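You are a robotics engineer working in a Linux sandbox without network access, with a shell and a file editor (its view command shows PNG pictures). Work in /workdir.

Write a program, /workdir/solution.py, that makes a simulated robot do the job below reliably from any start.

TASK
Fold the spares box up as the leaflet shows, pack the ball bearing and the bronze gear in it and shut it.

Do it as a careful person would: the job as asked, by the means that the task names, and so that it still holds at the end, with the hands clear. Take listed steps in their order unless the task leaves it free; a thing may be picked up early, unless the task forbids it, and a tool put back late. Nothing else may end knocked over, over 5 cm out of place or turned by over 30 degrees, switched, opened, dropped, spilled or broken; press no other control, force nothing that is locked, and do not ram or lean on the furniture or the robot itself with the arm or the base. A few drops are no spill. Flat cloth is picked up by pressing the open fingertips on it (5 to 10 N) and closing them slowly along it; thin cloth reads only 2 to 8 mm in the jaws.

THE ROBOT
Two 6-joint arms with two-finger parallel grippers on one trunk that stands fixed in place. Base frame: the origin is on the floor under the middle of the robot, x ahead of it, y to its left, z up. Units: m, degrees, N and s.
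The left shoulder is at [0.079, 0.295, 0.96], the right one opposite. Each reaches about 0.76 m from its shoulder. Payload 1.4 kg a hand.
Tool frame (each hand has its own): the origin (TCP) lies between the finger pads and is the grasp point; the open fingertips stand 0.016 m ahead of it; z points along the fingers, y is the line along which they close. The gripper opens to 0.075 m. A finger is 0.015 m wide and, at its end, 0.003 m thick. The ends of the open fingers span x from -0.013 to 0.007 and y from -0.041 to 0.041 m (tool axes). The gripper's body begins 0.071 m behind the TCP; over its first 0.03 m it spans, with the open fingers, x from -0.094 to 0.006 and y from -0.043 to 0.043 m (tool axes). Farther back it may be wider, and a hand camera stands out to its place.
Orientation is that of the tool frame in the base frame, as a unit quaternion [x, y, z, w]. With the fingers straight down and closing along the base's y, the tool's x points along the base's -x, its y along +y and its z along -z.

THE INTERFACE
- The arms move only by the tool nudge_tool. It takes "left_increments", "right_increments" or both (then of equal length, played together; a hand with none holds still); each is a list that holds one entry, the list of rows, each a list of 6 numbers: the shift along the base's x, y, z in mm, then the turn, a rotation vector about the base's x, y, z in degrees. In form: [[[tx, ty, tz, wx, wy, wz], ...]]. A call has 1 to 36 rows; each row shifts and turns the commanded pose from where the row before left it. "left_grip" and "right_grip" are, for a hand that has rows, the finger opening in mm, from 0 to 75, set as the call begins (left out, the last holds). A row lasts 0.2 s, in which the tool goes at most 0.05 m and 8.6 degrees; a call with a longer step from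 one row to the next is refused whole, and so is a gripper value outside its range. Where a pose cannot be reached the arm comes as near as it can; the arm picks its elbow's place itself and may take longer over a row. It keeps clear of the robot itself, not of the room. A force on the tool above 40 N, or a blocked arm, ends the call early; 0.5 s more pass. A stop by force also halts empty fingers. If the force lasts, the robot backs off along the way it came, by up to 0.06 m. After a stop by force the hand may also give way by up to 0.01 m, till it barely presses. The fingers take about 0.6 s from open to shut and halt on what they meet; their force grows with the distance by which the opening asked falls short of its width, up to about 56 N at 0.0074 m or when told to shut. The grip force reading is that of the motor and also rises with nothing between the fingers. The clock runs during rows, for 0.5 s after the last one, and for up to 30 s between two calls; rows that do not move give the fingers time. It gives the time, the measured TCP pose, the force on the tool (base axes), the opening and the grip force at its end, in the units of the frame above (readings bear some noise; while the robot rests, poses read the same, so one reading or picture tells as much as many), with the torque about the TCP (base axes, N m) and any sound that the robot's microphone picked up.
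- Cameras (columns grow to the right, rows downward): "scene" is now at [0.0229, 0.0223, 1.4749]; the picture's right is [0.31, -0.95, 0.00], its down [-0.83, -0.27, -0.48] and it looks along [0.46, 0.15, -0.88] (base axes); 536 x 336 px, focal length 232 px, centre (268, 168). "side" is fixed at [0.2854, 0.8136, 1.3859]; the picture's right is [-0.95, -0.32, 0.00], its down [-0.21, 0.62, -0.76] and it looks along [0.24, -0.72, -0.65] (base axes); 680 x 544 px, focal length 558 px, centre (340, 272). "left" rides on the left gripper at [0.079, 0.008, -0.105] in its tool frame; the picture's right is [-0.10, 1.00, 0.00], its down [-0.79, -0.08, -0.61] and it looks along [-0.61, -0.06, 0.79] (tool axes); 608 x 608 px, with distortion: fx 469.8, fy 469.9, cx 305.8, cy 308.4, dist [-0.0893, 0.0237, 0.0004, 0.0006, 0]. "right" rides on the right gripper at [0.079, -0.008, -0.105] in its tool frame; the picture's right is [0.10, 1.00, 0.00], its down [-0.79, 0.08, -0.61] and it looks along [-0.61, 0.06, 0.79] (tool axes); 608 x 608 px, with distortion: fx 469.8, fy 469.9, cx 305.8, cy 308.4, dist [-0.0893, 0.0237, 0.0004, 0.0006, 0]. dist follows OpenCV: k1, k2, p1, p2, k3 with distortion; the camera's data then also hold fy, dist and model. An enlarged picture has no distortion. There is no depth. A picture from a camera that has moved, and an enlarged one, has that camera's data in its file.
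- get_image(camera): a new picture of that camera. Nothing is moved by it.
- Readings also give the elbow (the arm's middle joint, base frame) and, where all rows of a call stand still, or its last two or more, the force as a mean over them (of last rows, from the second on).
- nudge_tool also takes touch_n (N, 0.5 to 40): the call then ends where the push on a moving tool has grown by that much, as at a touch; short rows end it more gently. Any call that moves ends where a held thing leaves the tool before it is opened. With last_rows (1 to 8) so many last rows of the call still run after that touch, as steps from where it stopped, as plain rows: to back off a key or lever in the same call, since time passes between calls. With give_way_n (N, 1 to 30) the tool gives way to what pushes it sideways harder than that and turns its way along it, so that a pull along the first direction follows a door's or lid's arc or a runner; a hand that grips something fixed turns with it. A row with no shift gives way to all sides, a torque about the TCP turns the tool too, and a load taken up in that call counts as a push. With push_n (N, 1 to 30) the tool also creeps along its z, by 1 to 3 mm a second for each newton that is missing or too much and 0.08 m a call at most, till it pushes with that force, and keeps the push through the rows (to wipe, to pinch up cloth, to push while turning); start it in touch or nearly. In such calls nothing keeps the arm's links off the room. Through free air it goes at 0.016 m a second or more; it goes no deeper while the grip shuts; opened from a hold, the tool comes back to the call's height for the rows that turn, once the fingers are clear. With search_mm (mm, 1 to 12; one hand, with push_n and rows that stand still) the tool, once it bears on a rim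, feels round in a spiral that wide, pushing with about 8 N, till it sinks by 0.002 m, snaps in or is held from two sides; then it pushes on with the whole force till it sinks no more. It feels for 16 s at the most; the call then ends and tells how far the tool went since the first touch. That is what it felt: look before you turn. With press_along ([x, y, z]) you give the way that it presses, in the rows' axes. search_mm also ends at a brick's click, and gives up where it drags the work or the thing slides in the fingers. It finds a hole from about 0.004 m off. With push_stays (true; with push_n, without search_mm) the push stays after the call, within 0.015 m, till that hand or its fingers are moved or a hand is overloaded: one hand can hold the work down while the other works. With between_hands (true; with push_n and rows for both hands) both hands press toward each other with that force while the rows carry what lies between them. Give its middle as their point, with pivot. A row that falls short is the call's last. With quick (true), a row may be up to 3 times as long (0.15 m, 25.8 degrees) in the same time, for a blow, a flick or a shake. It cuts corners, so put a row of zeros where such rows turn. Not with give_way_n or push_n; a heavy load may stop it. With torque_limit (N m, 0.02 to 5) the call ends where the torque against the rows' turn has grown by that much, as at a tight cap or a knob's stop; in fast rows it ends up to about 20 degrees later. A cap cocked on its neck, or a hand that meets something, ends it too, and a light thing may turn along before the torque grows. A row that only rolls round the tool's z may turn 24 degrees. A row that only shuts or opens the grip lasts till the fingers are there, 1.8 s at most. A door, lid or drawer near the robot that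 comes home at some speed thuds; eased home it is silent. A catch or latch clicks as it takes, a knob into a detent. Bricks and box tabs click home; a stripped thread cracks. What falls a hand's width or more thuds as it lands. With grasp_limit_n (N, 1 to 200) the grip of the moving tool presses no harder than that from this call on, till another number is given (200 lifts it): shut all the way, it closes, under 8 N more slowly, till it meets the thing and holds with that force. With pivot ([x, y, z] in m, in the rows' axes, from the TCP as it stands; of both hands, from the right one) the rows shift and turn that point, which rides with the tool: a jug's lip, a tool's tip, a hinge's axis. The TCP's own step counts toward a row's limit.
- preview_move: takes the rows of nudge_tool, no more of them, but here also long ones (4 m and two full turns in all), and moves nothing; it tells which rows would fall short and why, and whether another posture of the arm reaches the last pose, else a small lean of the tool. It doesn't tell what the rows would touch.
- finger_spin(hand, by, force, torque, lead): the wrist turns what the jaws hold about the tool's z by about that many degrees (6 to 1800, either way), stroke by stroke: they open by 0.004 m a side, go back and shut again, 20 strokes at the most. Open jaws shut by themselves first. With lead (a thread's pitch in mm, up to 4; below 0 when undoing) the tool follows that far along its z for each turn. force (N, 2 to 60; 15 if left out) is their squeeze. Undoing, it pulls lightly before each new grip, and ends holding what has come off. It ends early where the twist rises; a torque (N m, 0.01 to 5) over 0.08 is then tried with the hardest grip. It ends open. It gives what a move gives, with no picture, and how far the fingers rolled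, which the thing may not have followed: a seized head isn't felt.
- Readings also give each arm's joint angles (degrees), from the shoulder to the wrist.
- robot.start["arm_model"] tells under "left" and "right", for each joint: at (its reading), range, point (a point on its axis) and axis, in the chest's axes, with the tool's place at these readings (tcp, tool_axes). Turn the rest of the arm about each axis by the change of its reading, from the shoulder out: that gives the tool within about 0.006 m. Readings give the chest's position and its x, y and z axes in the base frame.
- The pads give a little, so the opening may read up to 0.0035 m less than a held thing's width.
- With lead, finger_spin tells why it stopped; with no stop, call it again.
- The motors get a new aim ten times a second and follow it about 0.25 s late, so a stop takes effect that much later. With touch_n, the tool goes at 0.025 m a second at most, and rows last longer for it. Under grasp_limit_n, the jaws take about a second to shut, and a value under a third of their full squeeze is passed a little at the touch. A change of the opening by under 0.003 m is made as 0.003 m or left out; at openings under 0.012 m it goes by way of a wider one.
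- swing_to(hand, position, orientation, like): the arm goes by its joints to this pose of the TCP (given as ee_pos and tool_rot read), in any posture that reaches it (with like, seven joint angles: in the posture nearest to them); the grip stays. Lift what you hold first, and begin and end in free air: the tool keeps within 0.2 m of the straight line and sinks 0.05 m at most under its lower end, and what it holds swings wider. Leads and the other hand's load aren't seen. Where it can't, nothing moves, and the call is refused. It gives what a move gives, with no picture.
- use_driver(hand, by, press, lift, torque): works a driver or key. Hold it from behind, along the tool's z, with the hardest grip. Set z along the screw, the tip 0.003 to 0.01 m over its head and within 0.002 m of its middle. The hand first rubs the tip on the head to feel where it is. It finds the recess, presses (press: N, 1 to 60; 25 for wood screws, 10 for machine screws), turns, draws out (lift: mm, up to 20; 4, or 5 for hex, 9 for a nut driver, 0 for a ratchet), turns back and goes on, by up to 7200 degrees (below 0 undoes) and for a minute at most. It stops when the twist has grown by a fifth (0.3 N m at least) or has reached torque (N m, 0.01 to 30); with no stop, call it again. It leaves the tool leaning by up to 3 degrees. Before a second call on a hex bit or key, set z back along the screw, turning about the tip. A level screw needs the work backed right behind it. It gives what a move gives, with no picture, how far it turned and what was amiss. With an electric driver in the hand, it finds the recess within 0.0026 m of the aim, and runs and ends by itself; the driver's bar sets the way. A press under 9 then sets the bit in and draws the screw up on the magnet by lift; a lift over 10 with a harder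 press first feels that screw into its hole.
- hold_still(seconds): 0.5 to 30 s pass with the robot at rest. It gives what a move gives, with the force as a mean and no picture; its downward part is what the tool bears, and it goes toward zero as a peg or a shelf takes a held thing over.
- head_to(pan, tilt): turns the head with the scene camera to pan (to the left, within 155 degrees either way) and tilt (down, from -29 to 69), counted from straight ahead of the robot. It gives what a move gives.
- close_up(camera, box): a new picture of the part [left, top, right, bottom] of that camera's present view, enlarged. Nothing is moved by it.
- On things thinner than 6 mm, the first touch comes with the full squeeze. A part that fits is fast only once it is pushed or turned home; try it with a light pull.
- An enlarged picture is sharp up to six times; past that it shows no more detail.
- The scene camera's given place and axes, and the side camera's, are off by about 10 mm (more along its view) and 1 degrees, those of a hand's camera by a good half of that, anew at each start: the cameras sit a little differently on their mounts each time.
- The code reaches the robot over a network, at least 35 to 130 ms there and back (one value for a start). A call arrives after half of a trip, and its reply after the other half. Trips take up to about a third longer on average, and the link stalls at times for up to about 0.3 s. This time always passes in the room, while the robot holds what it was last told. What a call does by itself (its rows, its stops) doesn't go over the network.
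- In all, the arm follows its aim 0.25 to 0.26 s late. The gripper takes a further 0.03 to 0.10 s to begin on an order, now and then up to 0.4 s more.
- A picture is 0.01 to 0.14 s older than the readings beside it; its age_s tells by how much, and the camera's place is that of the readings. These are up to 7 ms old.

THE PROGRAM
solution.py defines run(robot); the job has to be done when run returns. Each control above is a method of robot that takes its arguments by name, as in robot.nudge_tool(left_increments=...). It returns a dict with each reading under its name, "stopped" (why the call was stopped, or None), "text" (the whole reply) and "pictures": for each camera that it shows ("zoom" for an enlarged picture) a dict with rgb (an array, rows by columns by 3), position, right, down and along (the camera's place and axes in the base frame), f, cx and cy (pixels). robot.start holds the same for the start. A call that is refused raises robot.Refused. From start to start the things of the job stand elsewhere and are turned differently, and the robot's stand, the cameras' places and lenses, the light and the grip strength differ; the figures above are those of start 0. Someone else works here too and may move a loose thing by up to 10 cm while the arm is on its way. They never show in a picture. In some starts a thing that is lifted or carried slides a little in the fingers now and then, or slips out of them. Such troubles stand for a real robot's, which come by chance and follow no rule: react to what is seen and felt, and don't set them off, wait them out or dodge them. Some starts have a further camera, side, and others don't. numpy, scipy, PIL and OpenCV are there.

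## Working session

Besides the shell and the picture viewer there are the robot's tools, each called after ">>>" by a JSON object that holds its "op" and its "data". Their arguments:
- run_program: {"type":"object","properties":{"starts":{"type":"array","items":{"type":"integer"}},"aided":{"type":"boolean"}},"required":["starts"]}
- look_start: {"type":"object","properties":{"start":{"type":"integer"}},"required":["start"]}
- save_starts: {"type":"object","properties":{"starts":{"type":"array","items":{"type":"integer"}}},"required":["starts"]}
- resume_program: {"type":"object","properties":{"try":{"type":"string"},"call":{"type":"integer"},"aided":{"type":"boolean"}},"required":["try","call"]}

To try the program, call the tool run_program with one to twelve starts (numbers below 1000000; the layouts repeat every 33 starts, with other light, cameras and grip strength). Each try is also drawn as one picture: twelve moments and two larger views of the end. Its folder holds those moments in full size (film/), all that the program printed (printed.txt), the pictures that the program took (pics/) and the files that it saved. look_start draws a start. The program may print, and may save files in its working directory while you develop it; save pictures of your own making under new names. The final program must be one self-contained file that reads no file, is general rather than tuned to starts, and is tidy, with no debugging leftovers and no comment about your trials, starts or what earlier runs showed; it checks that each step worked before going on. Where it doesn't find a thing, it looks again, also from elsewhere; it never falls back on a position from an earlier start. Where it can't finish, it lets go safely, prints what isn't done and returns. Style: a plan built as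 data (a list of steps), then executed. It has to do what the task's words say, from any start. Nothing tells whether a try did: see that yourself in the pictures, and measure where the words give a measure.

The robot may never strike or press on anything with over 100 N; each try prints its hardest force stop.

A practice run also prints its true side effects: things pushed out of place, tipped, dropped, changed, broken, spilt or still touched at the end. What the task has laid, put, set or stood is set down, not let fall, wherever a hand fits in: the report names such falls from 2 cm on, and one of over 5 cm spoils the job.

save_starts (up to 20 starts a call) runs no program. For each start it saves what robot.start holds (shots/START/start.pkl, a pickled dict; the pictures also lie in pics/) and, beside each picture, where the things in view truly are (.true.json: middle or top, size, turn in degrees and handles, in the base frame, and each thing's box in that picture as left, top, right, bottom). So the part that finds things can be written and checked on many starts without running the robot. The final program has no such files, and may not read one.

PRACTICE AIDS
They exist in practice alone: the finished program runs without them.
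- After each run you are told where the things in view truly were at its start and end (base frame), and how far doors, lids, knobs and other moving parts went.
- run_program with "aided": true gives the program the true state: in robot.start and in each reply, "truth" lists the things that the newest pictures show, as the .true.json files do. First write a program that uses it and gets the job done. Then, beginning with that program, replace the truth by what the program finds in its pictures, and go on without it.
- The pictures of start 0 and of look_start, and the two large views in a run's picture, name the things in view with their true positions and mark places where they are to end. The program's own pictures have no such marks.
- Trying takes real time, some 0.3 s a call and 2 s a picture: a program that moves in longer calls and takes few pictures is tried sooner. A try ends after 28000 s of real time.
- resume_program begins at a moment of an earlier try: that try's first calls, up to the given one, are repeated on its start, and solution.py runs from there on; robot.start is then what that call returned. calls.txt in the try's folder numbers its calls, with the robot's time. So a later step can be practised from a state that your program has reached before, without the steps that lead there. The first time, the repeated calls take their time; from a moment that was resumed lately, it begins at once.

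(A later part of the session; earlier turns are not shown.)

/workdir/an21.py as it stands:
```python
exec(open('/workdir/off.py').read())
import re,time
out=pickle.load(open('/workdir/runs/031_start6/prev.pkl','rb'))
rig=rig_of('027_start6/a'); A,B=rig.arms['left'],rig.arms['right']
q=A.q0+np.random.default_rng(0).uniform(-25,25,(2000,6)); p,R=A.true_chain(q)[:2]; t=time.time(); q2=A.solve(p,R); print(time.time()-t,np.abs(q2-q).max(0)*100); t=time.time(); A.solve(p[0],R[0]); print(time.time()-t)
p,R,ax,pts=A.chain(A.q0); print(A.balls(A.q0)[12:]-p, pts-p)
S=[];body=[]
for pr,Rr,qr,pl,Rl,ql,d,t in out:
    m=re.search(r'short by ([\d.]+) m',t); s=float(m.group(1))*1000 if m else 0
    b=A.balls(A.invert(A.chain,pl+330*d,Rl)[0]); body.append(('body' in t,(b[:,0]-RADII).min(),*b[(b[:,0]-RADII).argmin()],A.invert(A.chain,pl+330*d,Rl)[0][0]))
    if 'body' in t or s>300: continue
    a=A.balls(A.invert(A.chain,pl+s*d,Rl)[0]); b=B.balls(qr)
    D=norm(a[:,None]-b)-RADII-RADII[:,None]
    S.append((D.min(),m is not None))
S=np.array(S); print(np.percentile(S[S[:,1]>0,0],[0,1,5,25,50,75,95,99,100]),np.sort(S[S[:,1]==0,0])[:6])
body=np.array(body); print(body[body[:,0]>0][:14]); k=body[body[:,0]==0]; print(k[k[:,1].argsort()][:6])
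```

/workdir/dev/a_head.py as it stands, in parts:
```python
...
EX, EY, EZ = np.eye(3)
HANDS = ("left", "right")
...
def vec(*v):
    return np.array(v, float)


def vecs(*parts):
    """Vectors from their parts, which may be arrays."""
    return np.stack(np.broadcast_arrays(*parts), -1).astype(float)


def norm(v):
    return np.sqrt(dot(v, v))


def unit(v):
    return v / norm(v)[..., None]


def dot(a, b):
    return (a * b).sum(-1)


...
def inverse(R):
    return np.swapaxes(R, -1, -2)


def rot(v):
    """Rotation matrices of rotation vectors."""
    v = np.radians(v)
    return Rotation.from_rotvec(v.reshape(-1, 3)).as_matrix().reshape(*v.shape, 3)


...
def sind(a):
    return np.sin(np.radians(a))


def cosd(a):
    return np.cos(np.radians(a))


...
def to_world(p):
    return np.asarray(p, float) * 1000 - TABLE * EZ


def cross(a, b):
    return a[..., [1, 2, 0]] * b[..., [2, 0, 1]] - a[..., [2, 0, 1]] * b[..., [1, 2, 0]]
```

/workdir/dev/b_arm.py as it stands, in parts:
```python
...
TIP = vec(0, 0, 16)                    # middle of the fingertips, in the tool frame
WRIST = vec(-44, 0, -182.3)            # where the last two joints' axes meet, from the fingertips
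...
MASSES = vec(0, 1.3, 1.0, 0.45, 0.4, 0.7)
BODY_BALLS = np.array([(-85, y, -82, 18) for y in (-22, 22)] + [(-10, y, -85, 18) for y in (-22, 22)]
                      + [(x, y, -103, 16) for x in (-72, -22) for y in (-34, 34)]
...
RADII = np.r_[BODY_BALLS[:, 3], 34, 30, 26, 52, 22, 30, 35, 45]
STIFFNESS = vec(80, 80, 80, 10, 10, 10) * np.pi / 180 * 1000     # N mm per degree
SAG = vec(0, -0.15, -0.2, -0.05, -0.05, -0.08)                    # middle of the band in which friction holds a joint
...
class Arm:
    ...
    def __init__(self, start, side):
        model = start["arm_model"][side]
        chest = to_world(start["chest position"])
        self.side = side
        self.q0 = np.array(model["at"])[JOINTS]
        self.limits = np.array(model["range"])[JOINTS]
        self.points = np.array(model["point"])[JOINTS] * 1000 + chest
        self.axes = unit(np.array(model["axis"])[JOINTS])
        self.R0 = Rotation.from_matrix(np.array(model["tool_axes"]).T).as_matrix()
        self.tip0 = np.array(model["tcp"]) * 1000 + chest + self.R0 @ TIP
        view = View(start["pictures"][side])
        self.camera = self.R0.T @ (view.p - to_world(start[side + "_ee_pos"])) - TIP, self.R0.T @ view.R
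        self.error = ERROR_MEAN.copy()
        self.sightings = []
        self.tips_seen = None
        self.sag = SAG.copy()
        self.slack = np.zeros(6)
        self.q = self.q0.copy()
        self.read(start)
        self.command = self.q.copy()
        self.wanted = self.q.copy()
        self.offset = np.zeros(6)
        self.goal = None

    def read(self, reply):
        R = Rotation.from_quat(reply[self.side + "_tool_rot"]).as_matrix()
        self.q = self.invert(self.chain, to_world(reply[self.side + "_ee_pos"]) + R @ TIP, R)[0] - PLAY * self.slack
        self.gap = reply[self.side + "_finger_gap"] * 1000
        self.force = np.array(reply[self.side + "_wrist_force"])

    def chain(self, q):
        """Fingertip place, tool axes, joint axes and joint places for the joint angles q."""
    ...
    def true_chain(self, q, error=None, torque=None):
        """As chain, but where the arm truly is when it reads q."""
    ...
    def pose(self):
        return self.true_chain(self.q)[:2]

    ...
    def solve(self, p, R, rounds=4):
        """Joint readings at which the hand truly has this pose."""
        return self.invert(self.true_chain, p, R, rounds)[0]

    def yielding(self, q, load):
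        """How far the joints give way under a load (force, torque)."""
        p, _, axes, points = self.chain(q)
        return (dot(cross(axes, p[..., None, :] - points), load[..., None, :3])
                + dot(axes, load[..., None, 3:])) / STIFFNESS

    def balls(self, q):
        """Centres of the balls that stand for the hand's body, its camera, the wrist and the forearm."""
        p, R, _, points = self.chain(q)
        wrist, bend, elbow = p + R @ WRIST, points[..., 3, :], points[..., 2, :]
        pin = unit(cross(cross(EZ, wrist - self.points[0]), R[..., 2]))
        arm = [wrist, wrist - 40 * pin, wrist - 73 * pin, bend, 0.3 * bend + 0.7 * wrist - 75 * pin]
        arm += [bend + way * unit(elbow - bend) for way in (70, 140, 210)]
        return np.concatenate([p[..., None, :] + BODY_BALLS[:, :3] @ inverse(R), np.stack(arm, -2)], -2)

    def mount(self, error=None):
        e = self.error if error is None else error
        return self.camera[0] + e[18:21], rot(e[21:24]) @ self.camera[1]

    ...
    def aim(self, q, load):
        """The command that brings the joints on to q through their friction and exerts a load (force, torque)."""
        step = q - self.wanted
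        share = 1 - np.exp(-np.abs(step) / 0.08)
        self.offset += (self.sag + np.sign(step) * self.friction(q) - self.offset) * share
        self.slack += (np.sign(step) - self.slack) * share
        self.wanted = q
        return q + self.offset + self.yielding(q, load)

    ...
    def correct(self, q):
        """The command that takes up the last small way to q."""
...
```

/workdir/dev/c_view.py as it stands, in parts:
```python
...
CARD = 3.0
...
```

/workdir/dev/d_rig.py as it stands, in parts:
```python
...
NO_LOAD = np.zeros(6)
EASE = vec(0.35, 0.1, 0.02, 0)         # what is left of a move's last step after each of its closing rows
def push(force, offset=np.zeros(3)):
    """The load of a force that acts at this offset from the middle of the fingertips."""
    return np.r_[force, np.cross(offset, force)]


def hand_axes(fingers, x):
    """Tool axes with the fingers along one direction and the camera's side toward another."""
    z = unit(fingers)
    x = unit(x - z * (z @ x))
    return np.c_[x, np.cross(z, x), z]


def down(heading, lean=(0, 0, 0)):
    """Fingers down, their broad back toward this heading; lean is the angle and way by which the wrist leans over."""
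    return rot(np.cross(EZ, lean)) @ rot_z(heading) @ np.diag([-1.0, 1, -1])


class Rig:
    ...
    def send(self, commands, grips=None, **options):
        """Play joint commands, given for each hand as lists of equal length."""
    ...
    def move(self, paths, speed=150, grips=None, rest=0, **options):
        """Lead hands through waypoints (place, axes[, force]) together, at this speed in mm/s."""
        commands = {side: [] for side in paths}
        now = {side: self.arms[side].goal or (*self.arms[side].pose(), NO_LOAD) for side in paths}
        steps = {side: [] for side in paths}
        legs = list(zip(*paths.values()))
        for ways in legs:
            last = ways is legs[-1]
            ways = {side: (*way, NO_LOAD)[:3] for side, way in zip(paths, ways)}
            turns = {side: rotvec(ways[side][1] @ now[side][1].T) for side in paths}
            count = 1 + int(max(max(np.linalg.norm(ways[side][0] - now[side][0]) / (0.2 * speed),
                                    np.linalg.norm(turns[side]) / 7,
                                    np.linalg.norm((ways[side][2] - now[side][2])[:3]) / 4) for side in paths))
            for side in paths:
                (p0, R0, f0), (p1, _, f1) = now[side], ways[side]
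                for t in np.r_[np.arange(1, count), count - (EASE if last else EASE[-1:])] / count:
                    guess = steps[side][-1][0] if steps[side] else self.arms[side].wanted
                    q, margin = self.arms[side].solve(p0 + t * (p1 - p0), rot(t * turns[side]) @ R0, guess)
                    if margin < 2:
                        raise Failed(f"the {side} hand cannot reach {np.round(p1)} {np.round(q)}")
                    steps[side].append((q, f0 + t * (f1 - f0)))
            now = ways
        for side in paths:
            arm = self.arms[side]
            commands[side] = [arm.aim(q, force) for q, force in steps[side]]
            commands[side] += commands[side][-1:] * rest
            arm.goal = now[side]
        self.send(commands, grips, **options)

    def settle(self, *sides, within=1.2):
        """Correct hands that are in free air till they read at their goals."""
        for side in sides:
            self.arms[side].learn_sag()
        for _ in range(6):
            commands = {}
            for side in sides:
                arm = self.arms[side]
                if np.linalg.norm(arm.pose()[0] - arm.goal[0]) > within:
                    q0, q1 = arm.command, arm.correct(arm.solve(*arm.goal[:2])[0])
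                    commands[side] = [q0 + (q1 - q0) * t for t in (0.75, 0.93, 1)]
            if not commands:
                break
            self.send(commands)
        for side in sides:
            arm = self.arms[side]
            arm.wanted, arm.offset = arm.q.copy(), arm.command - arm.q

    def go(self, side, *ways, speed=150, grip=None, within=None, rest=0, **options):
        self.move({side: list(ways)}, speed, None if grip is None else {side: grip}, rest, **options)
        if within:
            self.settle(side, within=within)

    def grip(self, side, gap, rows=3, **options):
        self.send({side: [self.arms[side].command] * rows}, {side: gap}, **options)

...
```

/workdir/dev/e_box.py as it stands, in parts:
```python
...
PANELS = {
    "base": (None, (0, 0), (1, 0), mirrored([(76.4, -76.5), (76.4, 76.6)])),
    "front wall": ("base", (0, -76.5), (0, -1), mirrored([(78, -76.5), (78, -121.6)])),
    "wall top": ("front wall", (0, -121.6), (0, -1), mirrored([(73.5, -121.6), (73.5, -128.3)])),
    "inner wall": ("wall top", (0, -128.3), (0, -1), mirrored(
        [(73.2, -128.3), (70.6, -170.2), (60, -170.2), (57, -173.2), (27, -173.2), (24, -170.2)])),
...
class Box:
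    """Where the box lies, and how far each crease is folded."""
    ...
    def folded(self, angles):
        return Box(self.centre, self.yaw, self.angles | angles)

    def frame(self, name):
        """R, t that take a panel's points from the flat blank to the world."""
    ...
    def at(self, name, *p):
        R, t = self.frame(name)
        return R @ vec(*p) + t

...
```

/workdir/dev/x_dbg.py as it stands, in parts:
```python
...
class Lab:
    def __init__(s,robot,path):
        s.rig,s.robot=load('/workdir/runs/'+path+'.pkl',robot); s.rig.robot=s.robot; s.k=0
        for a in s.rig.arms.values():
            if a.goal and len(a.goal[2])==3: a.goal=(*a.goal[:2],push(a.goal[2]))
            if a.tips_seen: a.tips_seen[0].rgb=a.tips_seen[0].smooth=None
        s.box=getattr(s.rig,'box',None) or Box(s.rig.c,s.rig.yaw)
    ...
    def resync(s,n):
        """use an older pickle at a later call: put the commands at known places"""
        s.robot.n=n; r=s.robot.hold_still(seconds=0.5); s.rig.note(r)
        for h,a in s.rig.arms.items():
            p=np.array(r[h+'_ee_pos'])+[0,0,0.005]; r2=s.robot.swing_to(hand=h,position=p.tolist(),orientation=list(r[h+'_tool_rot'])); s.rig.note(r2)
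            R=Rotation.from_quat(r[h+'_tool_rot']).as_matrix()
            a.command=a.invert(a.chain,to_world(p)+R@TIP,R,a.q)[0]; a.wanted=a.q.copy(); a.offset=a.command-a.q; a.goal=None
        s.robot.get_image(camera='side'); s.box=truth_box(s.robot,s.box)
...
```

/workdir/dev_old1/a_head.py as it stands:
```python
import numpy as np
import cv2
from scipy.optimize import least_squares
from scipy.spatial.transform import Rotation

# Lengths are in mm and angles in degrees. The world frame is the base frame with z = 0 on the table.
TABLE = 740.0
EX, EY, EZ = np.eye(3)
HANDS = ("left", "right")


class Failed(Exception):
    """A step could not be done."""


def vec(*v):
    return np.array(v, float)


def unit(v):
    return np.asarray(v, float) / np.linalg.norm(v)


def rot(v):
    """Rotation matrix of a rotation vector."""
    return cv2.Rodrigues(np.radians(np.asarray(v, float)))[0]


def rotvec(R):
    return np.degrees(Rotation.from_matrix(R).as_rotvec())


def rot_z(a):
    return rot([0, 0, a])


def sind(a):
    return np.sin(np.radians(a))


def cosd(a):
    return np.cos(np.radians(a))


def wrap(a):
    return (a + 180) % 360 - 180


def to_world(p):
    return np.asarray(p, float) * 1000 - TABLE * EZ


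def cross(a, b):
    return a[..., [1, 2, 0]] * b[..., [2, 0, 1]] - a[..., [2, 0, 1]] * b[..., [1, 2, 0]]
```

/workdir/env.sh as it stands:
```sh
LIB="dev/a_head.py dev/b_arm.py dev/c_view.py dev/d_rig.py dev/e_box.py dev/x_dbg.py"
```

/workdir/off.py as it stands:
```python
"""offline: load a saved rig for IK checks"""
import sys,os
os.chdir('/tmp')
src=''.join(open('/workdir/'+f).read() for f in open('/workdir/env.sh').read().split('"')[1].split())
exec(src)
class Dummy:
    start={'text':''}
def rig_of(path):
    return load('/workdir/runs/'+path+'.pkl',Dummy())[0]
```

```bash
cd /workdir; python3 - <<'E'
s=open('dev/b_arm.py').read()
a=s.index('BODY_BALLS = '); b=s.index('STIFFNESS = ')
s=s[:a]+'''# Balls (x, y, z, radius) that stand for the hand's body and camera in the tool's axes, and for the wrist in its own.
BODY_BALLS = np.array([(x, way * y, z, r) for way in (-1, 1) for x, y, z, r in
                       ((-95, 24, -83, 10), (0, 26, -78, 8), (-74, 40, -106, 8), (-20, 40, -106, 8))]
                      + [(-20, 0, -50, 12), (-44, 0, -105, 36), (-44, 0, -160, 28), (87, 0, -137, 14), (44, 0, -132, 9)], float)
WRIST_BALLS = np.array([(-8, 0, -8, 30), (25, 0, 0, 29), (73, 0, 3, 31), (68, 0, -23, 32), (4, 0, -65, 49)], float)
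FOREARM_BALLS = np.array([(55, 26), (148, 27), (225, 45)], float)
RADII = np.r_[BODY_BALLS[:, 3], WRIST_BALLS[:, 3], FOREARM_BALLS[:, 1]]
'''+s[b:]
a=s.index('        wrist, bend, elbow'); b=s.index('    def mount(')
s=s[:a]+'''        wrist, bend, elbow = p + R @ WRIST, points[..., 3, :], points[..., 2, :]
        across, link = unit(cross(EZ, wrist - self.points[0])), unit(wrist - bend)
        return np.concatenate([p[..., None, :] + BODY_BALLS[:, :3] @ inverse(R),
                               wrist[..., None, :] + WRIST_BALLS[:, :3] @ np.stack([cross(link, across), across, link], -2),
                               bend[..., None, :] + FOREARM_BALLS[:, :1] * unit(elbow - bend)[..., None, :]], -2)

'''+s[b:]
s=s.replace("return q + self.offset + self.yielding(q, load)","return q + self.offset + self.trim + self.yielding(q, load)")
s=s.replace("        self.goal = None\n","        self.trim = np.zeros(6)\n        self.goal = None\n")
open('dev/b_arm.py','w').write(s)
s=open('dev/d_rig.py').read()
s=s.replace('''    return np.r_[force, np.cross(offset, force)]''','''    force, offset = np.broadcast_arrays(force, offset)
    return np.concatenate([force, cross(offset, force)], -1)''')
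s=s.replace('''    x = unit(x - z * (z @ x))
    return np.c_[x, np.cross(z, x), z]''','''    x = unit(x - z * dot(z, x)[..., None])
    return np.stack(np.broadcast_arrays(x, cross(z, x), z), -1)''')
s=s.replace('''                    guess = steps[side][-1][0] if steps[side] else self.arms[side].wanted
                    q, margin = self.arms[side].solve(p0 + t * (p1 - p0), rot(t * turns[side]) @ R0, guess)
                    if margin < 2:''','''                    q = self.arms[side].solve(p0 + t * (p1 - p0), rot(t * turns[side]) @ R0)
                    if self.arms[side].margin(q) < 1.5:''')
s=s.replace("arm.correct(arm.solve(*arm.goal[:2])[0])","arm.correct(arm.solve(*arm.goal[:2]))")
s=s.replace('''    def grip(self''','''    def follow(self, side, ways, speed=60, most=8, **options):
        """Lead a hand against a resistance, pushing harder where it stays behind, by up to about this many newtons."""
        arm = self.arms[side]
        for way in ways:
            self.go(side, way, speed=speed, **options)
            arm.trim = arm.trim + 0.8 * (arm.wanted - arm.q)
            arm.trim *= min(1, 5 * most / norm(arm.chain(arm.q + arm.trim)[0] - arm.chain(arm.q)[0]))

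    def travel(self, goals, grips=None):
        """Take hands through free air to these postures, all joints turning evenly."""
        starts = {side: self.arms[side].wanted for side in goals}
        count = 3 + int(max(np.abs(goals[side] - starts[side]).max() for side in goals) / 6)
        commands = {}
        for side, q in goals.items():
            arm = self.arms[side]
            arm.trim, arm.goal = np.zeros(6), (*arm.true_chain(q)[:2], NO_LOAD)
            commands[side] = [arm.aim(starts[side] + t * (q - starts[side]), NO_LOAD)
                              for t in np.r_[np.arange(1, count), count - EASE] / count]
        self.send(commands, grips)

    def grip(self''')
open('dev/d_rig.py','w').write(s)
s=open('dev/x_dbg.py').read()
s=s.replace("            if a.tips_seen:","            if not hasattr(a,'trim'): a.trim=np.zeros(6)\n            if a.tips_seen:")
s=s.replace("to_world(p)+R@TIP,R,a.q)","to_world(p)+R@TIP,R)")
open('dev/x_dbg.py','w').write(s)
s=open('dev/e_box.py').read()
s=s.rstrip()+'''

    def panel(self, name):
        """Origin and axes of a panel: away from its crease, along it, and out of its inner face."""
        origin, axes = self.crease(name)
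        return origin, axes @ rot(-self.angles[name] * EY)

    def raised_points(self, names):
        """Points all over those of these panels that stand off the table."""
        points = [np.zeros((0, 3))]
        for name in names:
            R, t = self.frame(name)
            points.append(SURFACES[name] @ R.T + t)
        points = np.concatenate(points)
        return points[points[:, 2] > 2 * CARD]


def surface_points(outline, step=9):
    corners = np.array(outline, float)
    rim = [a + t * (b - a) for a, b in zip(corners, np.roll(corners, -1, 0))
           for t in np.linspace(0, 1, 1 + int(norm(b - a) / 6), endpoint=False)]
    low, high = corners.min(0), corners.max(0)
    inner = [(x, y) for x in np.arange(low[0] + step, high[0], 1.5 * step) for y in np.arange(low[1] + step, high[1], 1.5 * step)
             if cv2.pointPolygonTest(corners.astype(np.float32), (x, y), True) > 4]
    return np.array([(x, y, CARD / 2) for x, y in rim + inner])


def extent(name):
    """A panel's length from its crease, and its two ends along the crease."""
    _, crease, out, outline = PANELS[name]
    corners = np.array(outline) - crease
    along = corners @ [-out[1], out[0]]
    return (corners @ out).max(), along.min(), along.max()


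SURFACES = {name: surface_points(panel[3]) for name, panel in PANELS.items()}


'''
open('dev/e_box.py','w').write(s)
E
cat > dev/f_plan.py <<'E'
# ---------------------------------------------------------------- choosing how to hold the hands

# A finger by height over its tip: where its sloping edge lies along the tool's x, and how thick it is.
FIN_HEIGHT, FIN_EDGE, FIN_THICK = np.array([(0, -5.5, 2.5), (16, -20, 6), (26, -30, 8), (36, -40, 12), (56, -62, 21), (71, -95, 27)]).T
FIN_FRONT = 6.5
PARKED = {"left": (vec(290, 330, 190), down(0, (-20, 0, 0))), "right": (vec(290, -330, 190), down(0, (-20, 0, 0)))}
HOLDS = np.array([down(heading, lean * vec(cosd(way), sind(way), 0)) for heading in range(0, 360, 15)
                  for lean in (0, 12, 24, 36, 48) for way in range(0, 360, 30) if lean or not way])


def finger_points(gap=0):
    """Points along the fingers' edges, from the middle of the fingertips in the tool's axes."""
    h = np.r_[0:30:2, 30:71:5]
    edge, thick = np.interp(h, FIN_HEIGHT, FIN_EDGE), np.interp(h, FIN_HEIGHT, FIN_THICK)
    return np.concatenate([vecs(x, way * (gap / 2 + thick), -h) for x in (FIN_FRONT, edge) for way in (-1, 1)])


def lowest(R, gap=0):
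    """The hand's lowest point, from the middle of the fingertips."""
    points = finger_points(gap) @ inverse(R)
    weight = np.exp(points[..., 2].min(-1, keepdims=True) - points[..., 2]) ** 3
    return (points * weight[..., None]).sum(-2) / weight.sum(-1)[..., None]


def finger_distance(X, gap):
    x, y, h = X[..., 0], np.abs(X[..., 1]) - gap / 2, -X[..., 2]
    return np.max([x - FIN_FRONT, 0.74 * (np.interp(h, FIN_HEIGHT, FIN_EDGE) - x),
                   y - np.interp(h, FIN_HEIGHT, FIN_THICK), -y, -h, h - 71], 0)


def body_distance(X):
    return (np.abs(X - [-45, 0, -98]) - [53, 44, 27]).max(-1)


def distances(a, b):
    a, b = a.astype(np.float32), b.astype(np.float32)
    return np.sqrt(np.maximum(dot(a, a)[..., None] + dot(b, b) - 2 * a @ b.T, 0))


class Ways:
    """Possible paths of one hand, rated: 1 is ample room everywhere, below 0 won't do.

    A path begins and ends in free air. p, R and load run over the paths and their waypoints; gaps and boxes give
    the opening and the box's state at each waypoint; the fingers may touch the panels named in touched."""

    def __init__(self, arm, room, p, R, load, gaps, boxes, touched, merit=1, keep=150):
        count, length = p.shape[:2]
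        R, load = np.broadcast_to(R, (count, length, 3, 3)), np.broadcast_to(load, (count, length, 6))
        gaps, merit = np.broadcast_to(gaps, length), np.broadcast_to(merit, count)
        index = np.flatnonzero(merit > 0)
        index = index[arm.margin(arm.solve(p[index, length // 2], R[index, length // 2], 1)) > 0]
        q = arm.solve(p[index], R[index], 2)
        forced = q + arm.yielding(q, load[index])
        marks = [merit[index], (np.minimum(arm.margin(q), arm.margin(forced)).min(1) - 4) / 14]
        best = np.argsort(-np.minimum(*marks))[:8 * keep]
        best = best[np.minimum(*marks)[best] > -0.3]
        index, q, forced, marks = index[best], q[best], forced[best], [mark[best] for mark in marks]
        park = arm.solve(*PARKED[arm.side])
        entry = [park + t * (q[:, 0] - park) for t in (0.4, 0.6, 0.8)]
        leaving = [park + t * (q[:, -1] - park) for t in (0.8, 0.6, 0.4)]
        stages = ([(posture, gaps[0], boxes[0], ()) for posture in entry]
                  + [(q[:, k], gaps[k], boxes[k], touched if 0 < k < length - 1 else ()) for k in range(length)]
                  + [(posture, gaps[-1], boxes[-1], ()) for posture in leaving])
        marks.append(np.min([self.clearance(arm, room, *stage) for stage in stages], 0))
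        marks = np.minimum(marks, 1.3)
        score = marks.min(0) + 0.1 * marks.mean(0) - 0.1
        best = np.argsort(-score)[:keep]
        self.side, self.index, self.score, self.marks = arm.side, index[best], score[best], marks.T[best]
        self.p, self.R, self.load = p[self.index], R[self.index], load[self.index]
        self.balls = arm.balls(np.concatenate([q, forced[:, 1:-1], np.stack(entry[1:] + leaving[:2], 1)], 1)[best])

    @staticmethod
    def clearance(arm, room, q, gap, box, touched):
        p, R = arm.true_chain(q)[:2]
        balls = arm.balls(q) + (p - arm.chain(q)[0])[:, None]
        fingers = finger_points(gap)
        marks = [((balls[..., 2] - RADII).min(1) - 6) / 12, (room(balls) - RADII).min(1) / 20,
                 (p[:, 2] + (R[:, 2] @ fingers[fingers[:, 2] < -20].T).min(1) - 4) / 6]
        for names, finger_room in (([n for n in PANELS if n not in touched], 2.5), (touched, -20)):
            points = box.raised_points(names)
            if len(points) and len(p):
                X = (points - p[:, None]).astype(np.float32) @ R.astype(np.float32)
                marks += [(finger_distance(X, gap).min(1) - finger_room) / 6, (body_distance(X).min(1) - 4) / 10,
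                          ((distances(balls[:, 10:], points).min(2) - RADII[10:]).min(1) - 8) / 15]
        return np.min(marks, 0)

    def path(self, i):
        return list(zip(self.p[i], self.R[i], self.load[i]))


def best_pair(holder, worker):
    """The best paths of a hand that holds still and one that works: their rating and their numbers."""
    best = -9, 0, 0
    for i in range(len(holder.score)):
        rest = np.flatnonzero(worker.score > best[0])
        if holder.score[i] <= best[0] or not len(rest):
            break
        length = holder.p.shape[1]
        still = holder.balls[i, [length - 2, 2 * length - 3]].reshape(-1, 3)
        room = distances(worker.balls[rest], still) - np.tile(RADII, 2).astype(np.float32)
        room = ((room.min(3) - RADII).min((1, 2)) - 8) / 20
        score = np.minimum(np.minimum(room, worker.score[rest]), holder.score[i])
        if score.max() > best[0]:
            best = score.max(), i, rest[score.argmax()]
    return best


E
cat > dev/g_ops.py <<'E'
# ---------------------------------------------------------------- handling the card

def other(side):
    return HANDS[1 - HANDS.index(side)]


def airy(p, R, load=NO_LOAD, rise=70):
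    """Adds to paths a waypoint in free air at either end."""
    count, length = p.shape[:2]
    R, load = np.broadcast_to(R, (count, length, 3, 3)), np.broadcast_to(load, (count, length, 6))
    away = rise * unit(EZ - R[..., 2])
    return (np.concatenate([(p + away)[:, :1], p, (p + away)[:, -1:]], 1), np.concatenate([R[:, :1], R, R[:, -1:]], 1),
            np.pad(load, ((0, 0), (1, 1), (0, 0))))


def behind(box, name, r, s, R):
    """Where shut fingers touch a panel's outer face, their tips r from its crease and s along it; and the spot touched."""
    origin, axes = box.panel(name)
    length, low, high = extent(name)
    X = finger_points() @ inverse(R) @ axes + vecs(r, s, 0)[..., None, :]
    height = np.where((X[..., 0] <= length) & (X[..., 1] >= low) & (X[..., 1] <= high), X[..., 2], -99)
    weight = np.exp(height - height.max(-1, keepdims=True))
    spot = (X * weight[..., None]).sum(-2) / weight.sum(-1)[..., None] * [1, 1, 0]
    return origin + vecs(r, s, -height.max(-1) - CARD / 2) @ axes.T, spot


class Hands:
    def __init__(self, rig, box):
        self.rig, self.box = rig, box
        self.back_x = 640

    def room(self, points):
        return np.minimum(self.back_x - points[..., 0], 999)

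    def ways(self, side, *path, **options):
        return Ways(self.rig.arms[side], self.room, *path, **options)

    def park(self, *sides):
        self.rig.travel({side: self.rig.arms[side].solve(*PARKED[side]) for side in sides or HANDS})

    def enter(self, side, way, gap):
        self.rig.travel({side: self.rig.arms[side].solve(*way[:2])}, {side: gap})

    def holds(self, side, spots, boxes, force=15):
        """Ways to press shut fingers on one of these spots."""
        R = np.tile(HOLDS, (len(spots), 1, 1))
        corner = lowest(R)
        p = np.repeat(spots, len(HOLDS), 0) - corner
        lean = np.degrees(np.arccos(-R[:, 2, 2]))
        path = airy(np.stack([p] * len(boxes), 1), R[:, None], push(-force * EZ, corner)[:, None])
        return self.ways(side, *path, 0, boxes[:1] + boxes + boxes[-1:], (), merit=1.2 - lean / 80)

    def press(self, side, path):
        p, R, load = path[1]
        self.enter(side, path[0], 0)
        self.rig.go(side, (p + 5 * EZ, R), within=2)
        self.rig.go(side, (p, R), (p, R, load), speed=14)

    def lift(self, side, path):
        p, R = self.rig.arms[side].pose()
        self.rig.go(side, (p, path[-1][1]), (p + 8 * EZ, path[-1][1]), path[-1])
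        self.park(side)

    def sweeps(self, side, name, angles, tips, rest, moment, touched=()):
        """Ways to push a panel through these angles with shut fingers, their tips at one of these places (r, s) on it."""
        R = np.tile(HOLDS, (len(tips), 1, 1))
        r, s = np.repeat(tips, len(HOLDS), 0).T
        boxes = [self.box.folded({name: angle}) for angle in angles]
        p, load, merit = [], [], []
        for box in boxes:
            origin, axes = box.panel(name)
            tip, spot = behind(box, name, r, s, R)
            p.append(tip)
            load.append(push(axes[:, 2] * moment / np.maximum(spot[:, :1], 20), origin + spot @ axes.T - tip))
            merit += [(spot[:, 0] / r - 0.7) / 0.25, (tip[:, 2] + lowest(R)[:, 2] + 1) / 3]
        axes = boxes[0].panel(name)[1]
        merit.append((0.9 - np.abs(R[:, :, 2] @ axes[:, 2])) / 0.3)
        slack = self.box.folded({name: rest})
        free = behind(self.box.folded({name: rest - 8}), name, r, s, R)[0]
        middle = behind(self.box.folded({name: (rest + angles[-1]) / 2}), name, r, s, R)[0]
        start = p[0] + 14 * axes[:, 0] * [1, 1, 0] - 5 * axes[:, 2] * [1, 1, 0]
        path = airy(np.stack([start] + p + [middle, free], 1), R[:, None], np.stack([0 * load[0]] * 2 + load[1:] + [0 * load[0]] * 2, 1))
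        boxes = boxes[:1] * 2 + boxes + [slack] * 3
        return self.ways(side, *path, 0, boxes, (name, *touched), merit=np.min(merit, 0))

    def pair(self, holds, works):
        choices = []
        for side in HANDS:
            worker = works(side)
            if len(worker.score):
                holder = holds(other(side))
                score, i, k = best_pair(holder, worker)
                if len(holder.score):
                    choices.append((score, side, holder.path(i), worker.path(k), holder.marks[i], worker.marks[k]))
        return max(choices, key=lambda choice: choice[0], default=(-9,))


E
echo 'LIB="dev/a_head.py dev/b_arm.py dev/c_view.py dev/d_rig.py dev/e_box.py dev/f_plan.py dev/g_ops.py dev/x_dbg.py"' > env.sh
cat >> off.py <<'E'
def desc(path):
    p,R,_=path[len(path)//2]; z=-R[:,2]
    return 'hd%4.0f lean%3.0f az%4.0f'%(np.degrees(np.arctan2(-R[1,0],-R[0,0])),np.degrees(np.arccos(z[2])),np.degrees(np.arctan2(z[1],z[0])))
E
python3 an21.py | sed -n 17,18p
cat > an23.py <<'E'
exec(open('/workdir/off.py').read())
import time
rig=rig_of('027_start6/a')
for cx,cy,yaw in ((422,106,-14),(400,0,0),(400,0,45),(380,0,90),(450,0,0)):
  for name,sg in(('left side',1),('right side',-1)):
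    H=Hands(rig,Box((cx,cy),yaw,{'left side':86 if sg<0 else 22,'right side':22 if sg<0 else 0})); t=time.time()
    spots=[H.box.at('base',sg*x,y,3) for x,y in((50,0),(20,0),(50,25),(50,-25))]
    c=H.pair(lambda h:H.holds(h,spots,[H.box]),lambda h:H.sweeps(h,name,[22,45,70,95,125,152],[(37,0),(37,20),(37,-20)],86,220))
    print(cx,cy,yaw,name,'%.2f'%c[0],*((c[1],desc(c[2]),desc(c[3]),c[4],c[5]) if len(c)>1 else ()),'%.1fs'%(time.time()-t))
E
python3 an23.py
```

```text
[-30.6 -26.7 -14.5  -5.4  -1.4   1.5   6.1  10.1  11.6] [-41.  -40.3 -35.5 -33.5 -32.5 -31.5]
[[   1.   -99.2  -54.2  356.6  412.    26.3]
422 106 -14 left side 1.07 right hd  75 lean 12 az  90 hd  90 lean 48 az 180 [1.  1.3 1.3] [1.1 1.3 1.3] 1.2s
422 106 -14 right side -9.00 0.5s
400 0 0 left side 1.12 left hd -60 lean  0 az-180 hd -90 lean 36 az 180 [1.2 1.1 1.3] [1.1 1.3 1.3] 1.2s
400 0 0 right side -9.00 0.4s
400 0 45 left side 0.72 right hd  15 lean  0 az-180 hd -30 lean 48 az-120 [1.2 1.3 1.3] [0.7 1.2 1.1] 1.3s
400 0 45 right side 0.26 left hd -30 lean  0 az-180 hd -34 lean 48 az  90 [1.2 1.3 1.3] [0.3 1.3 1.3] 1.0s
380 0 90 left side 1.12 right hd  15 lean  0 az-180 hd  -0 lean 36 az -90 [1.2 1.3 1.3] [1.1 1.3 1.3] 0.9s
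380 0 90 right side 1.12 left hd  -0 lean  0 az-180 hd  -0 lean 36 az  90 [1.2 1.3 1.3] [1.1 1.3 1.3] 1.1s
450 0 0 left side 1.07 left hd -59 lean 12 az-120 hd -90 lean 36 az 180 [1.  1.3 1.3] [1.1 1.3 1.3] 1.2s
450 0 0 right side -9.00 0.5s<string>:823: RuntimeWarning: invalid value encountered in arccos
```

```bash
cd /workdir; python3 - <<'E'
import json,glob,numpy as np
for s in range(20):
    T={}
    for f in glob.glob(f'shots/{s}/pics/*.true.json'):
        for t in json.load(open(f)): T[t['name']]=t
    g=lambda n:(np.array(T[n]['centre'][:2])*1000).round().astype(int).tolist() if n in T else None
    print(s,g('spares box'),T['spares box']['yaw'],'gear',g('bronze gear'),'brg',g('ball bearing'))
E
cat top.py | head -30
```

```text
import sys,pickle,json
exec(open('dev/a_head.py').read()); exec(open('dev/c_view.py').read())
tiles=[]
for s in range(20):
    st=pickle.load(open(f'shots/{s}/start.pkl','rb')); v=View(st['pictures']['scene'])
    xs=np.arange(850,100,-3.);ys=np.arange(750,-550,-3.)
    P=np.stack(np.broadcast_arrays(xs[:,None],ys[None,:],0.),-1)
    im=np.nan_to_num(v.sample(v.project(P))).astype(np.uint8)[:,:,::-1].copy()
    for x in(300,400,500,600,700): cv2.line(im,(0,int((850-x)/3)),(12,int((850-x)/3)),(0,255,255),1); cv2.line(im,(244,int((850-x)/3)),(256,int((850-x)/3)),(0,255,255),1)
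    for y in(300,-300): cv2.circle(im,(int((750-y)/3),int((850-60)/3)),int(520/3),(0,0,255),1)
    cv2.putText(im,str(s),(15,18),0,0.6,(0,255,255),2); tiles.append(im)
cv2.imwrite('/tmp/m.png',np.vstack([np.hstack(tiles[i:i+4]) for i in range(0,20,4)]))Traceback (most recent call last):
  File "<stdin>", line 5, in <module>
TypeError: string indices must be integers, not 'str'
```

View /workdir/pics/scenes0.png

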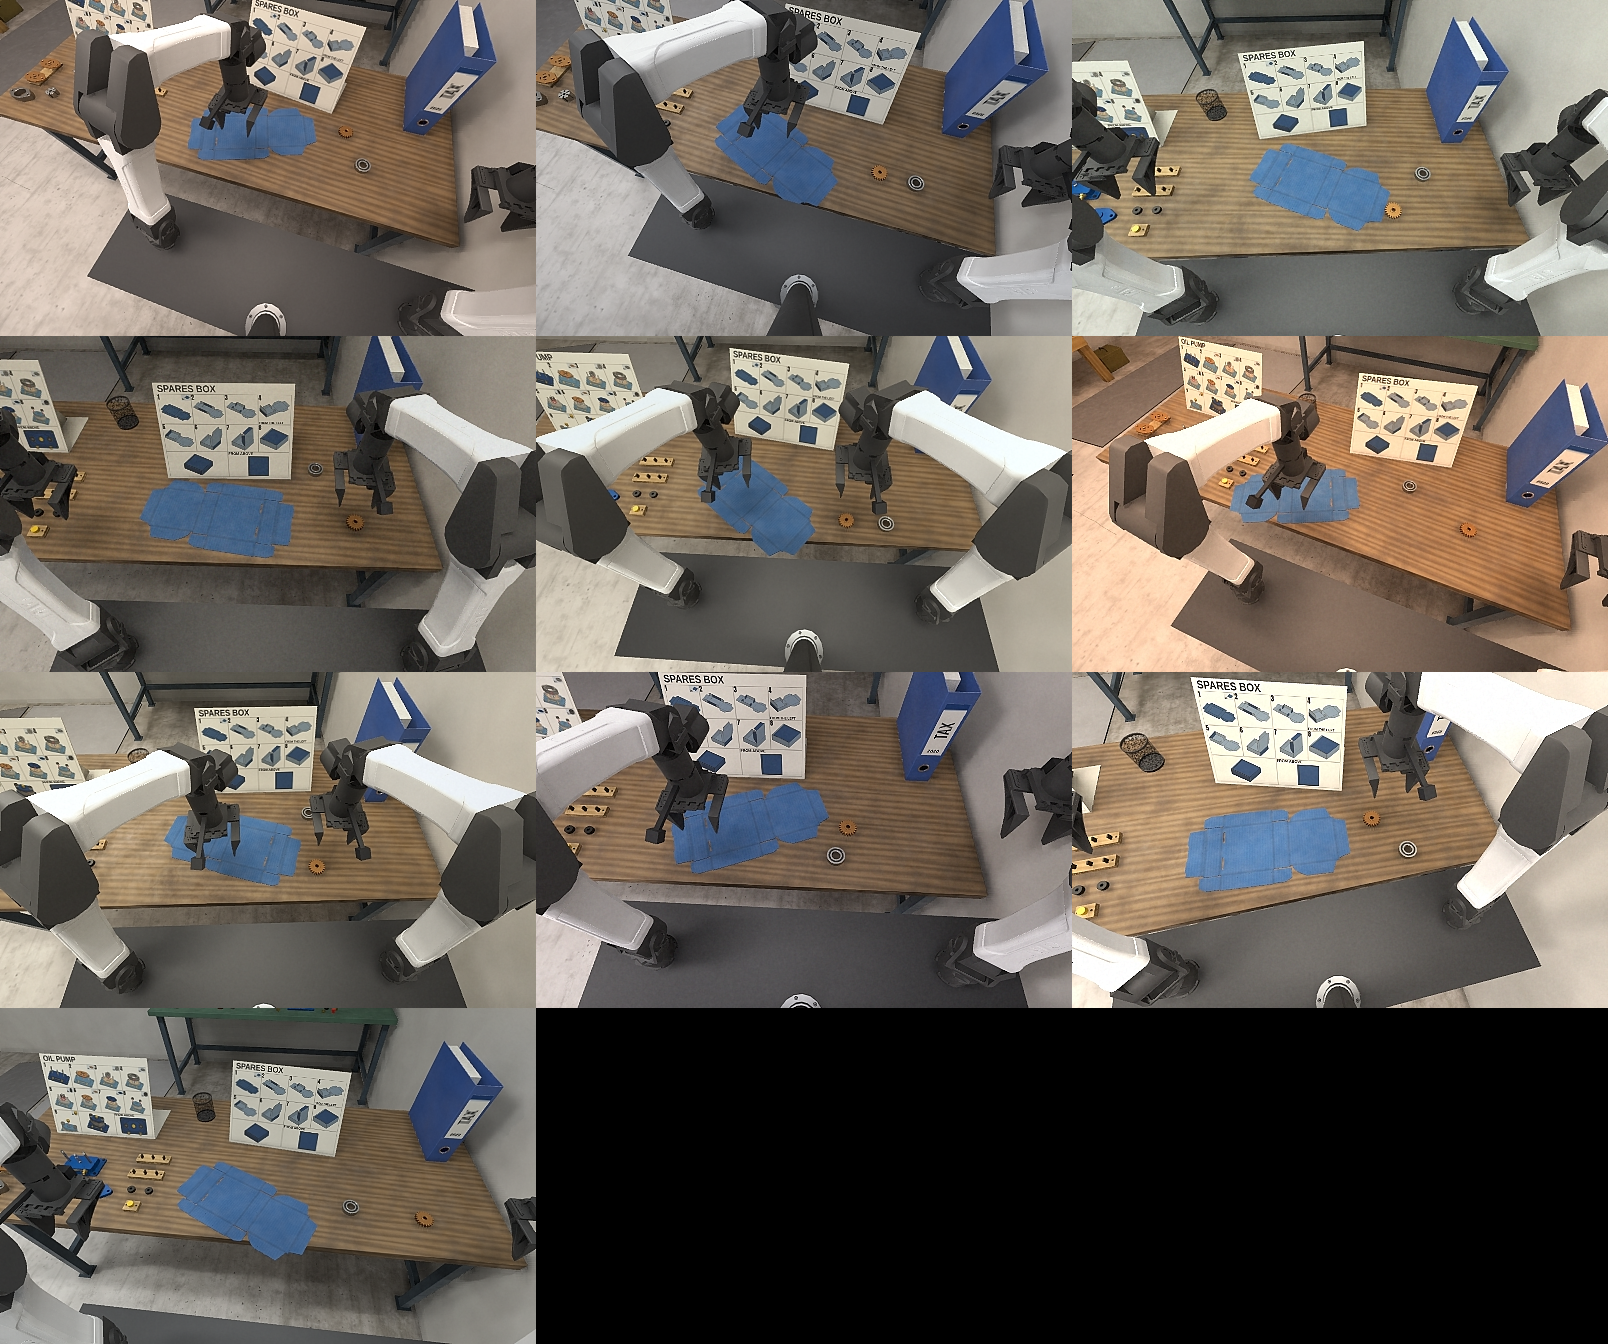

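```bash
cd /workdir; cat dev/f6.py; cat runs/021_start6/log.txt | cut -c1-120 | head -60; python3 - <<'E'
import json,glob,numpy as np
for s in range(20):
    T={}
    for f in glob.glob(f'shots/{s}/pics/*.true.json'):
        j=json.load(open(f))
        for t in (j if isinstance(j,list) else j['things']): T[t['name']]=t
    g=lambda n:(np.array(T[n]['centre'][:2])*1000).round().astype(int).tolist() if n in T else None
    print(s,g('spares box'),T['spares box']['yaw'],'gear',g('bronze gear'),'brg',g('ball bearing'))
E
```

```text
def run(robot):
    L=Lab(robot,'017_start6/drag'); rig=L.rig; robot=L.robot; h='left'; arm=rig.arms[h]
    wall,sgn,lean='left side',90,14
    o,C=L.box.crease(wall)
    def pose(roll,gap,ax=-24,f=19,z=3.,fx=0):
        R=C@rot([0,-roll,0])@down(sgn,vec(0,-lean*np.sign(sgn),0)); y=R[:,1]*np.sign(R[:,1]@C[:,0])
        return o+C@vec(ax,-20*np.sign(sgn),z)+y*gap/2,R,push(-f*EZ-fx*C[:,0],-y*gap/2*(1 if roll>-2 else 0.4))
    def st(tag=''):
        p,R=arm.pose(); y=R[:,1]*np.sign(R[:,1]@C[:,0]); a,b=[C.T@(p+s*y*arm.gap/2-o)+[0,0,1.5] for s in(-1,1)]
        robot.get_image(camera=h); th=robot.T['spares box '+wall]['now']
        log(robot.n,tag,'A%.1f,%.1f B%.1f,%.1f F%.0f,%.0f G%.0f th%.0f'%(a[0],a[2],b[0],b[2],-(C.T@arm.force)[0],arm.force[2],rig.reply[h+'_grip_force'],th))
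        return th
    reach=lambda th,roll: 24*cosd(roll)+45*cosd(th-roll)
    def widen(roll,g):
        while arm.gap<g-3:
            s=min(arm.gap+10,g); rig.go(h,pose(roll,s),grip=s)
    def off():
        p,R=arm.pose(); rig.go(h,(p+2*EZ,R)); rig.go(h,(p+10*EZ,R),(p+70*EZ,pose(0,60)[1])); L.look('off',h,update=True)
    r0=-3; g0=75
    rig.go(h,pose(r0,g0,f=0,z=55),pose(r0,g0,f=0,z=8),grip=g0,within=1.5)
    rig.go(h,pose(r0,g0,f=0,z=3),pose(r0,g0,f=14),speed=12); st('land')
    rig.go(h,pose(r0,69,f=14),grip=0,grasp_limit_n=4,rest=4); st('touch')
    for k in range(6):
        r=r0 if k==0 else 0
        rig.go(h,pose(r,arm.gap)); rig.grip(h,0,2,grasp_limit_n=13); th=st('squeeze')
        for r in (10,20,30):
            rig.go(h,pose(r,max(22,arm.gap-3)),speed=20); th=st(r)
            if arm.gap<10: raise Failed('slip')
        if th>100: break
        widen(30,72); st('open'); rig.go(h,pose(0,72),speed=40); th=st('back')
        rig.go(h,pose(0,reach(th,0)),grip=0,grasp_limit_n=3,rest=3); st('touch')
    widen(30,60); st('open')
    for t in (5,30):
        rig.go(h,pose(30,24),grip=0,grasp_limit_n=13,rest=4); st('shut'); robot.hold_still(seconds=t); widen(30,60); st('open after %d'%t)
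    for S in (2,4,6,8,10):
        rig.go(h,pose(30,arm.gap-6),grip=0,grasp_limit_n=S,rest=4); st('S %d'%S)
    widen(30,60)
    for r in (36,):
        rig.go(h,pose(30,24),grip=0,grasp_limit_n=13,rest=4); rig.go(h,pose(r,arm.gap),speed=20,rest=2); st('shut %d'%r); rig.go(h,pose(20,arm.gap),speed=30); widen(20,50); st('open')
    robot.hold_still(seconds=30); st('later'); off(); L.save('s')
 83 130.1 h00 off L p[-87.6  18.9  84.5] e[ 0.4 -0.4 -0.2] F[ 1.9 -0.8 -0.3] g65.7 box [425, 120, 2] -17.0 LS 15
l A-22.9,8.1 B51.8,3.3 F1,15 th0 | A-17.0,5.8 B49.0,2.8 F-3,12 th0 | A-13.4,5.0 B46.9,2.9 F-4,22 th0 | A-14.4,5.0 B44.9,
      A-13.6,4.7 B41.0,19.6 F-4,22 th24 | A-13.4,5.0 B36.0,26.9 F-4,19 th35 | A-3.6,5.3 B30.4,28.2 F-5,18 th36 | A-16.2,
105 155.6 h01 off L p[-78.9  16.6  84. ] e[ 1.5 -1.6  0.3] F[ 2.3 -0.7 -0.7] g65.0 box [446, 114, 1] -16.0 LS 26
l A-24.0,5.6 B50.5,4.2 F-1,11 th15 | A-22.2,5.8 B43.9,5.1 F-3,8 th16 | A-19.4,4.9 B44.8,5.0 F-4,22 th17 | A-19.8,4.7 B41
      A-20.2,4.9 B37.4,20.7 F-4,21 th40 | A-3.9,5.3 B32.8,22.9 F-3,18 th43 | A-5.6,4.6 B27.5,27.6 F-6,20 th52 | A-23.9,7
128 181.6 h02 off L p[-77.1  16.6  80.3] e[ 1.5 -0.3  0. ] F[ 2.1 -0.3  0. ] g62.3 box [466, 110, 1] -14.0 LS 33
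l A-24.5,5.5 B48.5,3.9 F-1,11 th26 | A-23.0,5.5 B41.2,5.0 F-4,10 th28 | A-20.1,4.6 B41.8,4.5 F-3,21 th28 | A-20.8,4.5 B3
      A-19.9,4.6 B34.6,17.2 F-4,20 th49 | A-2.5,5.3 B32.3,19.5 F-3,19 th53 | A-4.1,4.4 B28.5,23.1 F-5,19 th60 | A-26.0,7
150 206.9 h03 off L p[-75.9  17.9  72.2] e[-0.4 -1.5 -1.2] F[ 2.4 -1.5 -0.2] g27.4 box [482, 109, 1] -13.0 LS 66
l A-22.7,5.4 B47.2,4.4 F-2,10 th33 | A-22.7,5.6 B38.9,4.7 F-4,8 th34 | A-18.1,4.1 B21.8,2.6 F-1,17 th64 | A-19.7,4.1 B3.
      A-20.0,4.0 B0.4,8.6 F-4,20 th105 | A-9.8,4.6 B-2.7,7.3 F-2,18 th111 | A-7.5,4.2 B-5.1,5.4 F-4,19 th117 | A-13.0,7.
0 [494, 295] -161.0 gear [612, -104] brg [482, -180]
1 [375, 263] 155.0 gear [365, -162] brg [359, -282]
2 [451, 113] 157.0 gear [318, -186] brg [448, -307]
3 [451, 109] -8.0 gear [438, -258] brg [644, -148]
4 [429, 250] 142.0 gear [328, -125] brg [321, -257]
5 [458, 323] 24.0 gear [511, -240] brg [619, -11]
6 [448, 44] -16.0 gear [361, -182] brg [580, -178]
7 [427, 245] -160.0 gear [440, -114] brg [343, -77]
8 [382, 182] 175.0 gear [398, -205] brg [273, -281]
9 [549, 197] 155.0 gear [522, -433] brg [542, -206]
10 [458, 123] 146.0 gear [503, -277] brg [378, -184]
11 [534, 116] 24.0 gear [529, -314] brg [437, -147]
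12 [425, -10] -168.0 gear [415, -341] brg [323, -324]
13 [456, 54] -165.0 gear [542, -250] brg [338, -226]
14 [395, 166] 9.0 gear [524, 26] brg [361, -149]
15 [374, 132] 33.0 gear [526, -113] brg [530, -260]
16 [382, 90] -13.0 gear [363, -254] brg [323, -349]
17 [422, 168] 152.0 gear [396, -197] brg [294, -239]
18 [500, 192] 144.0 gear [555, -136] brg [533, -286]
19 [454, 298] 12.0 gear [404, -36] brg [543, 30]
```

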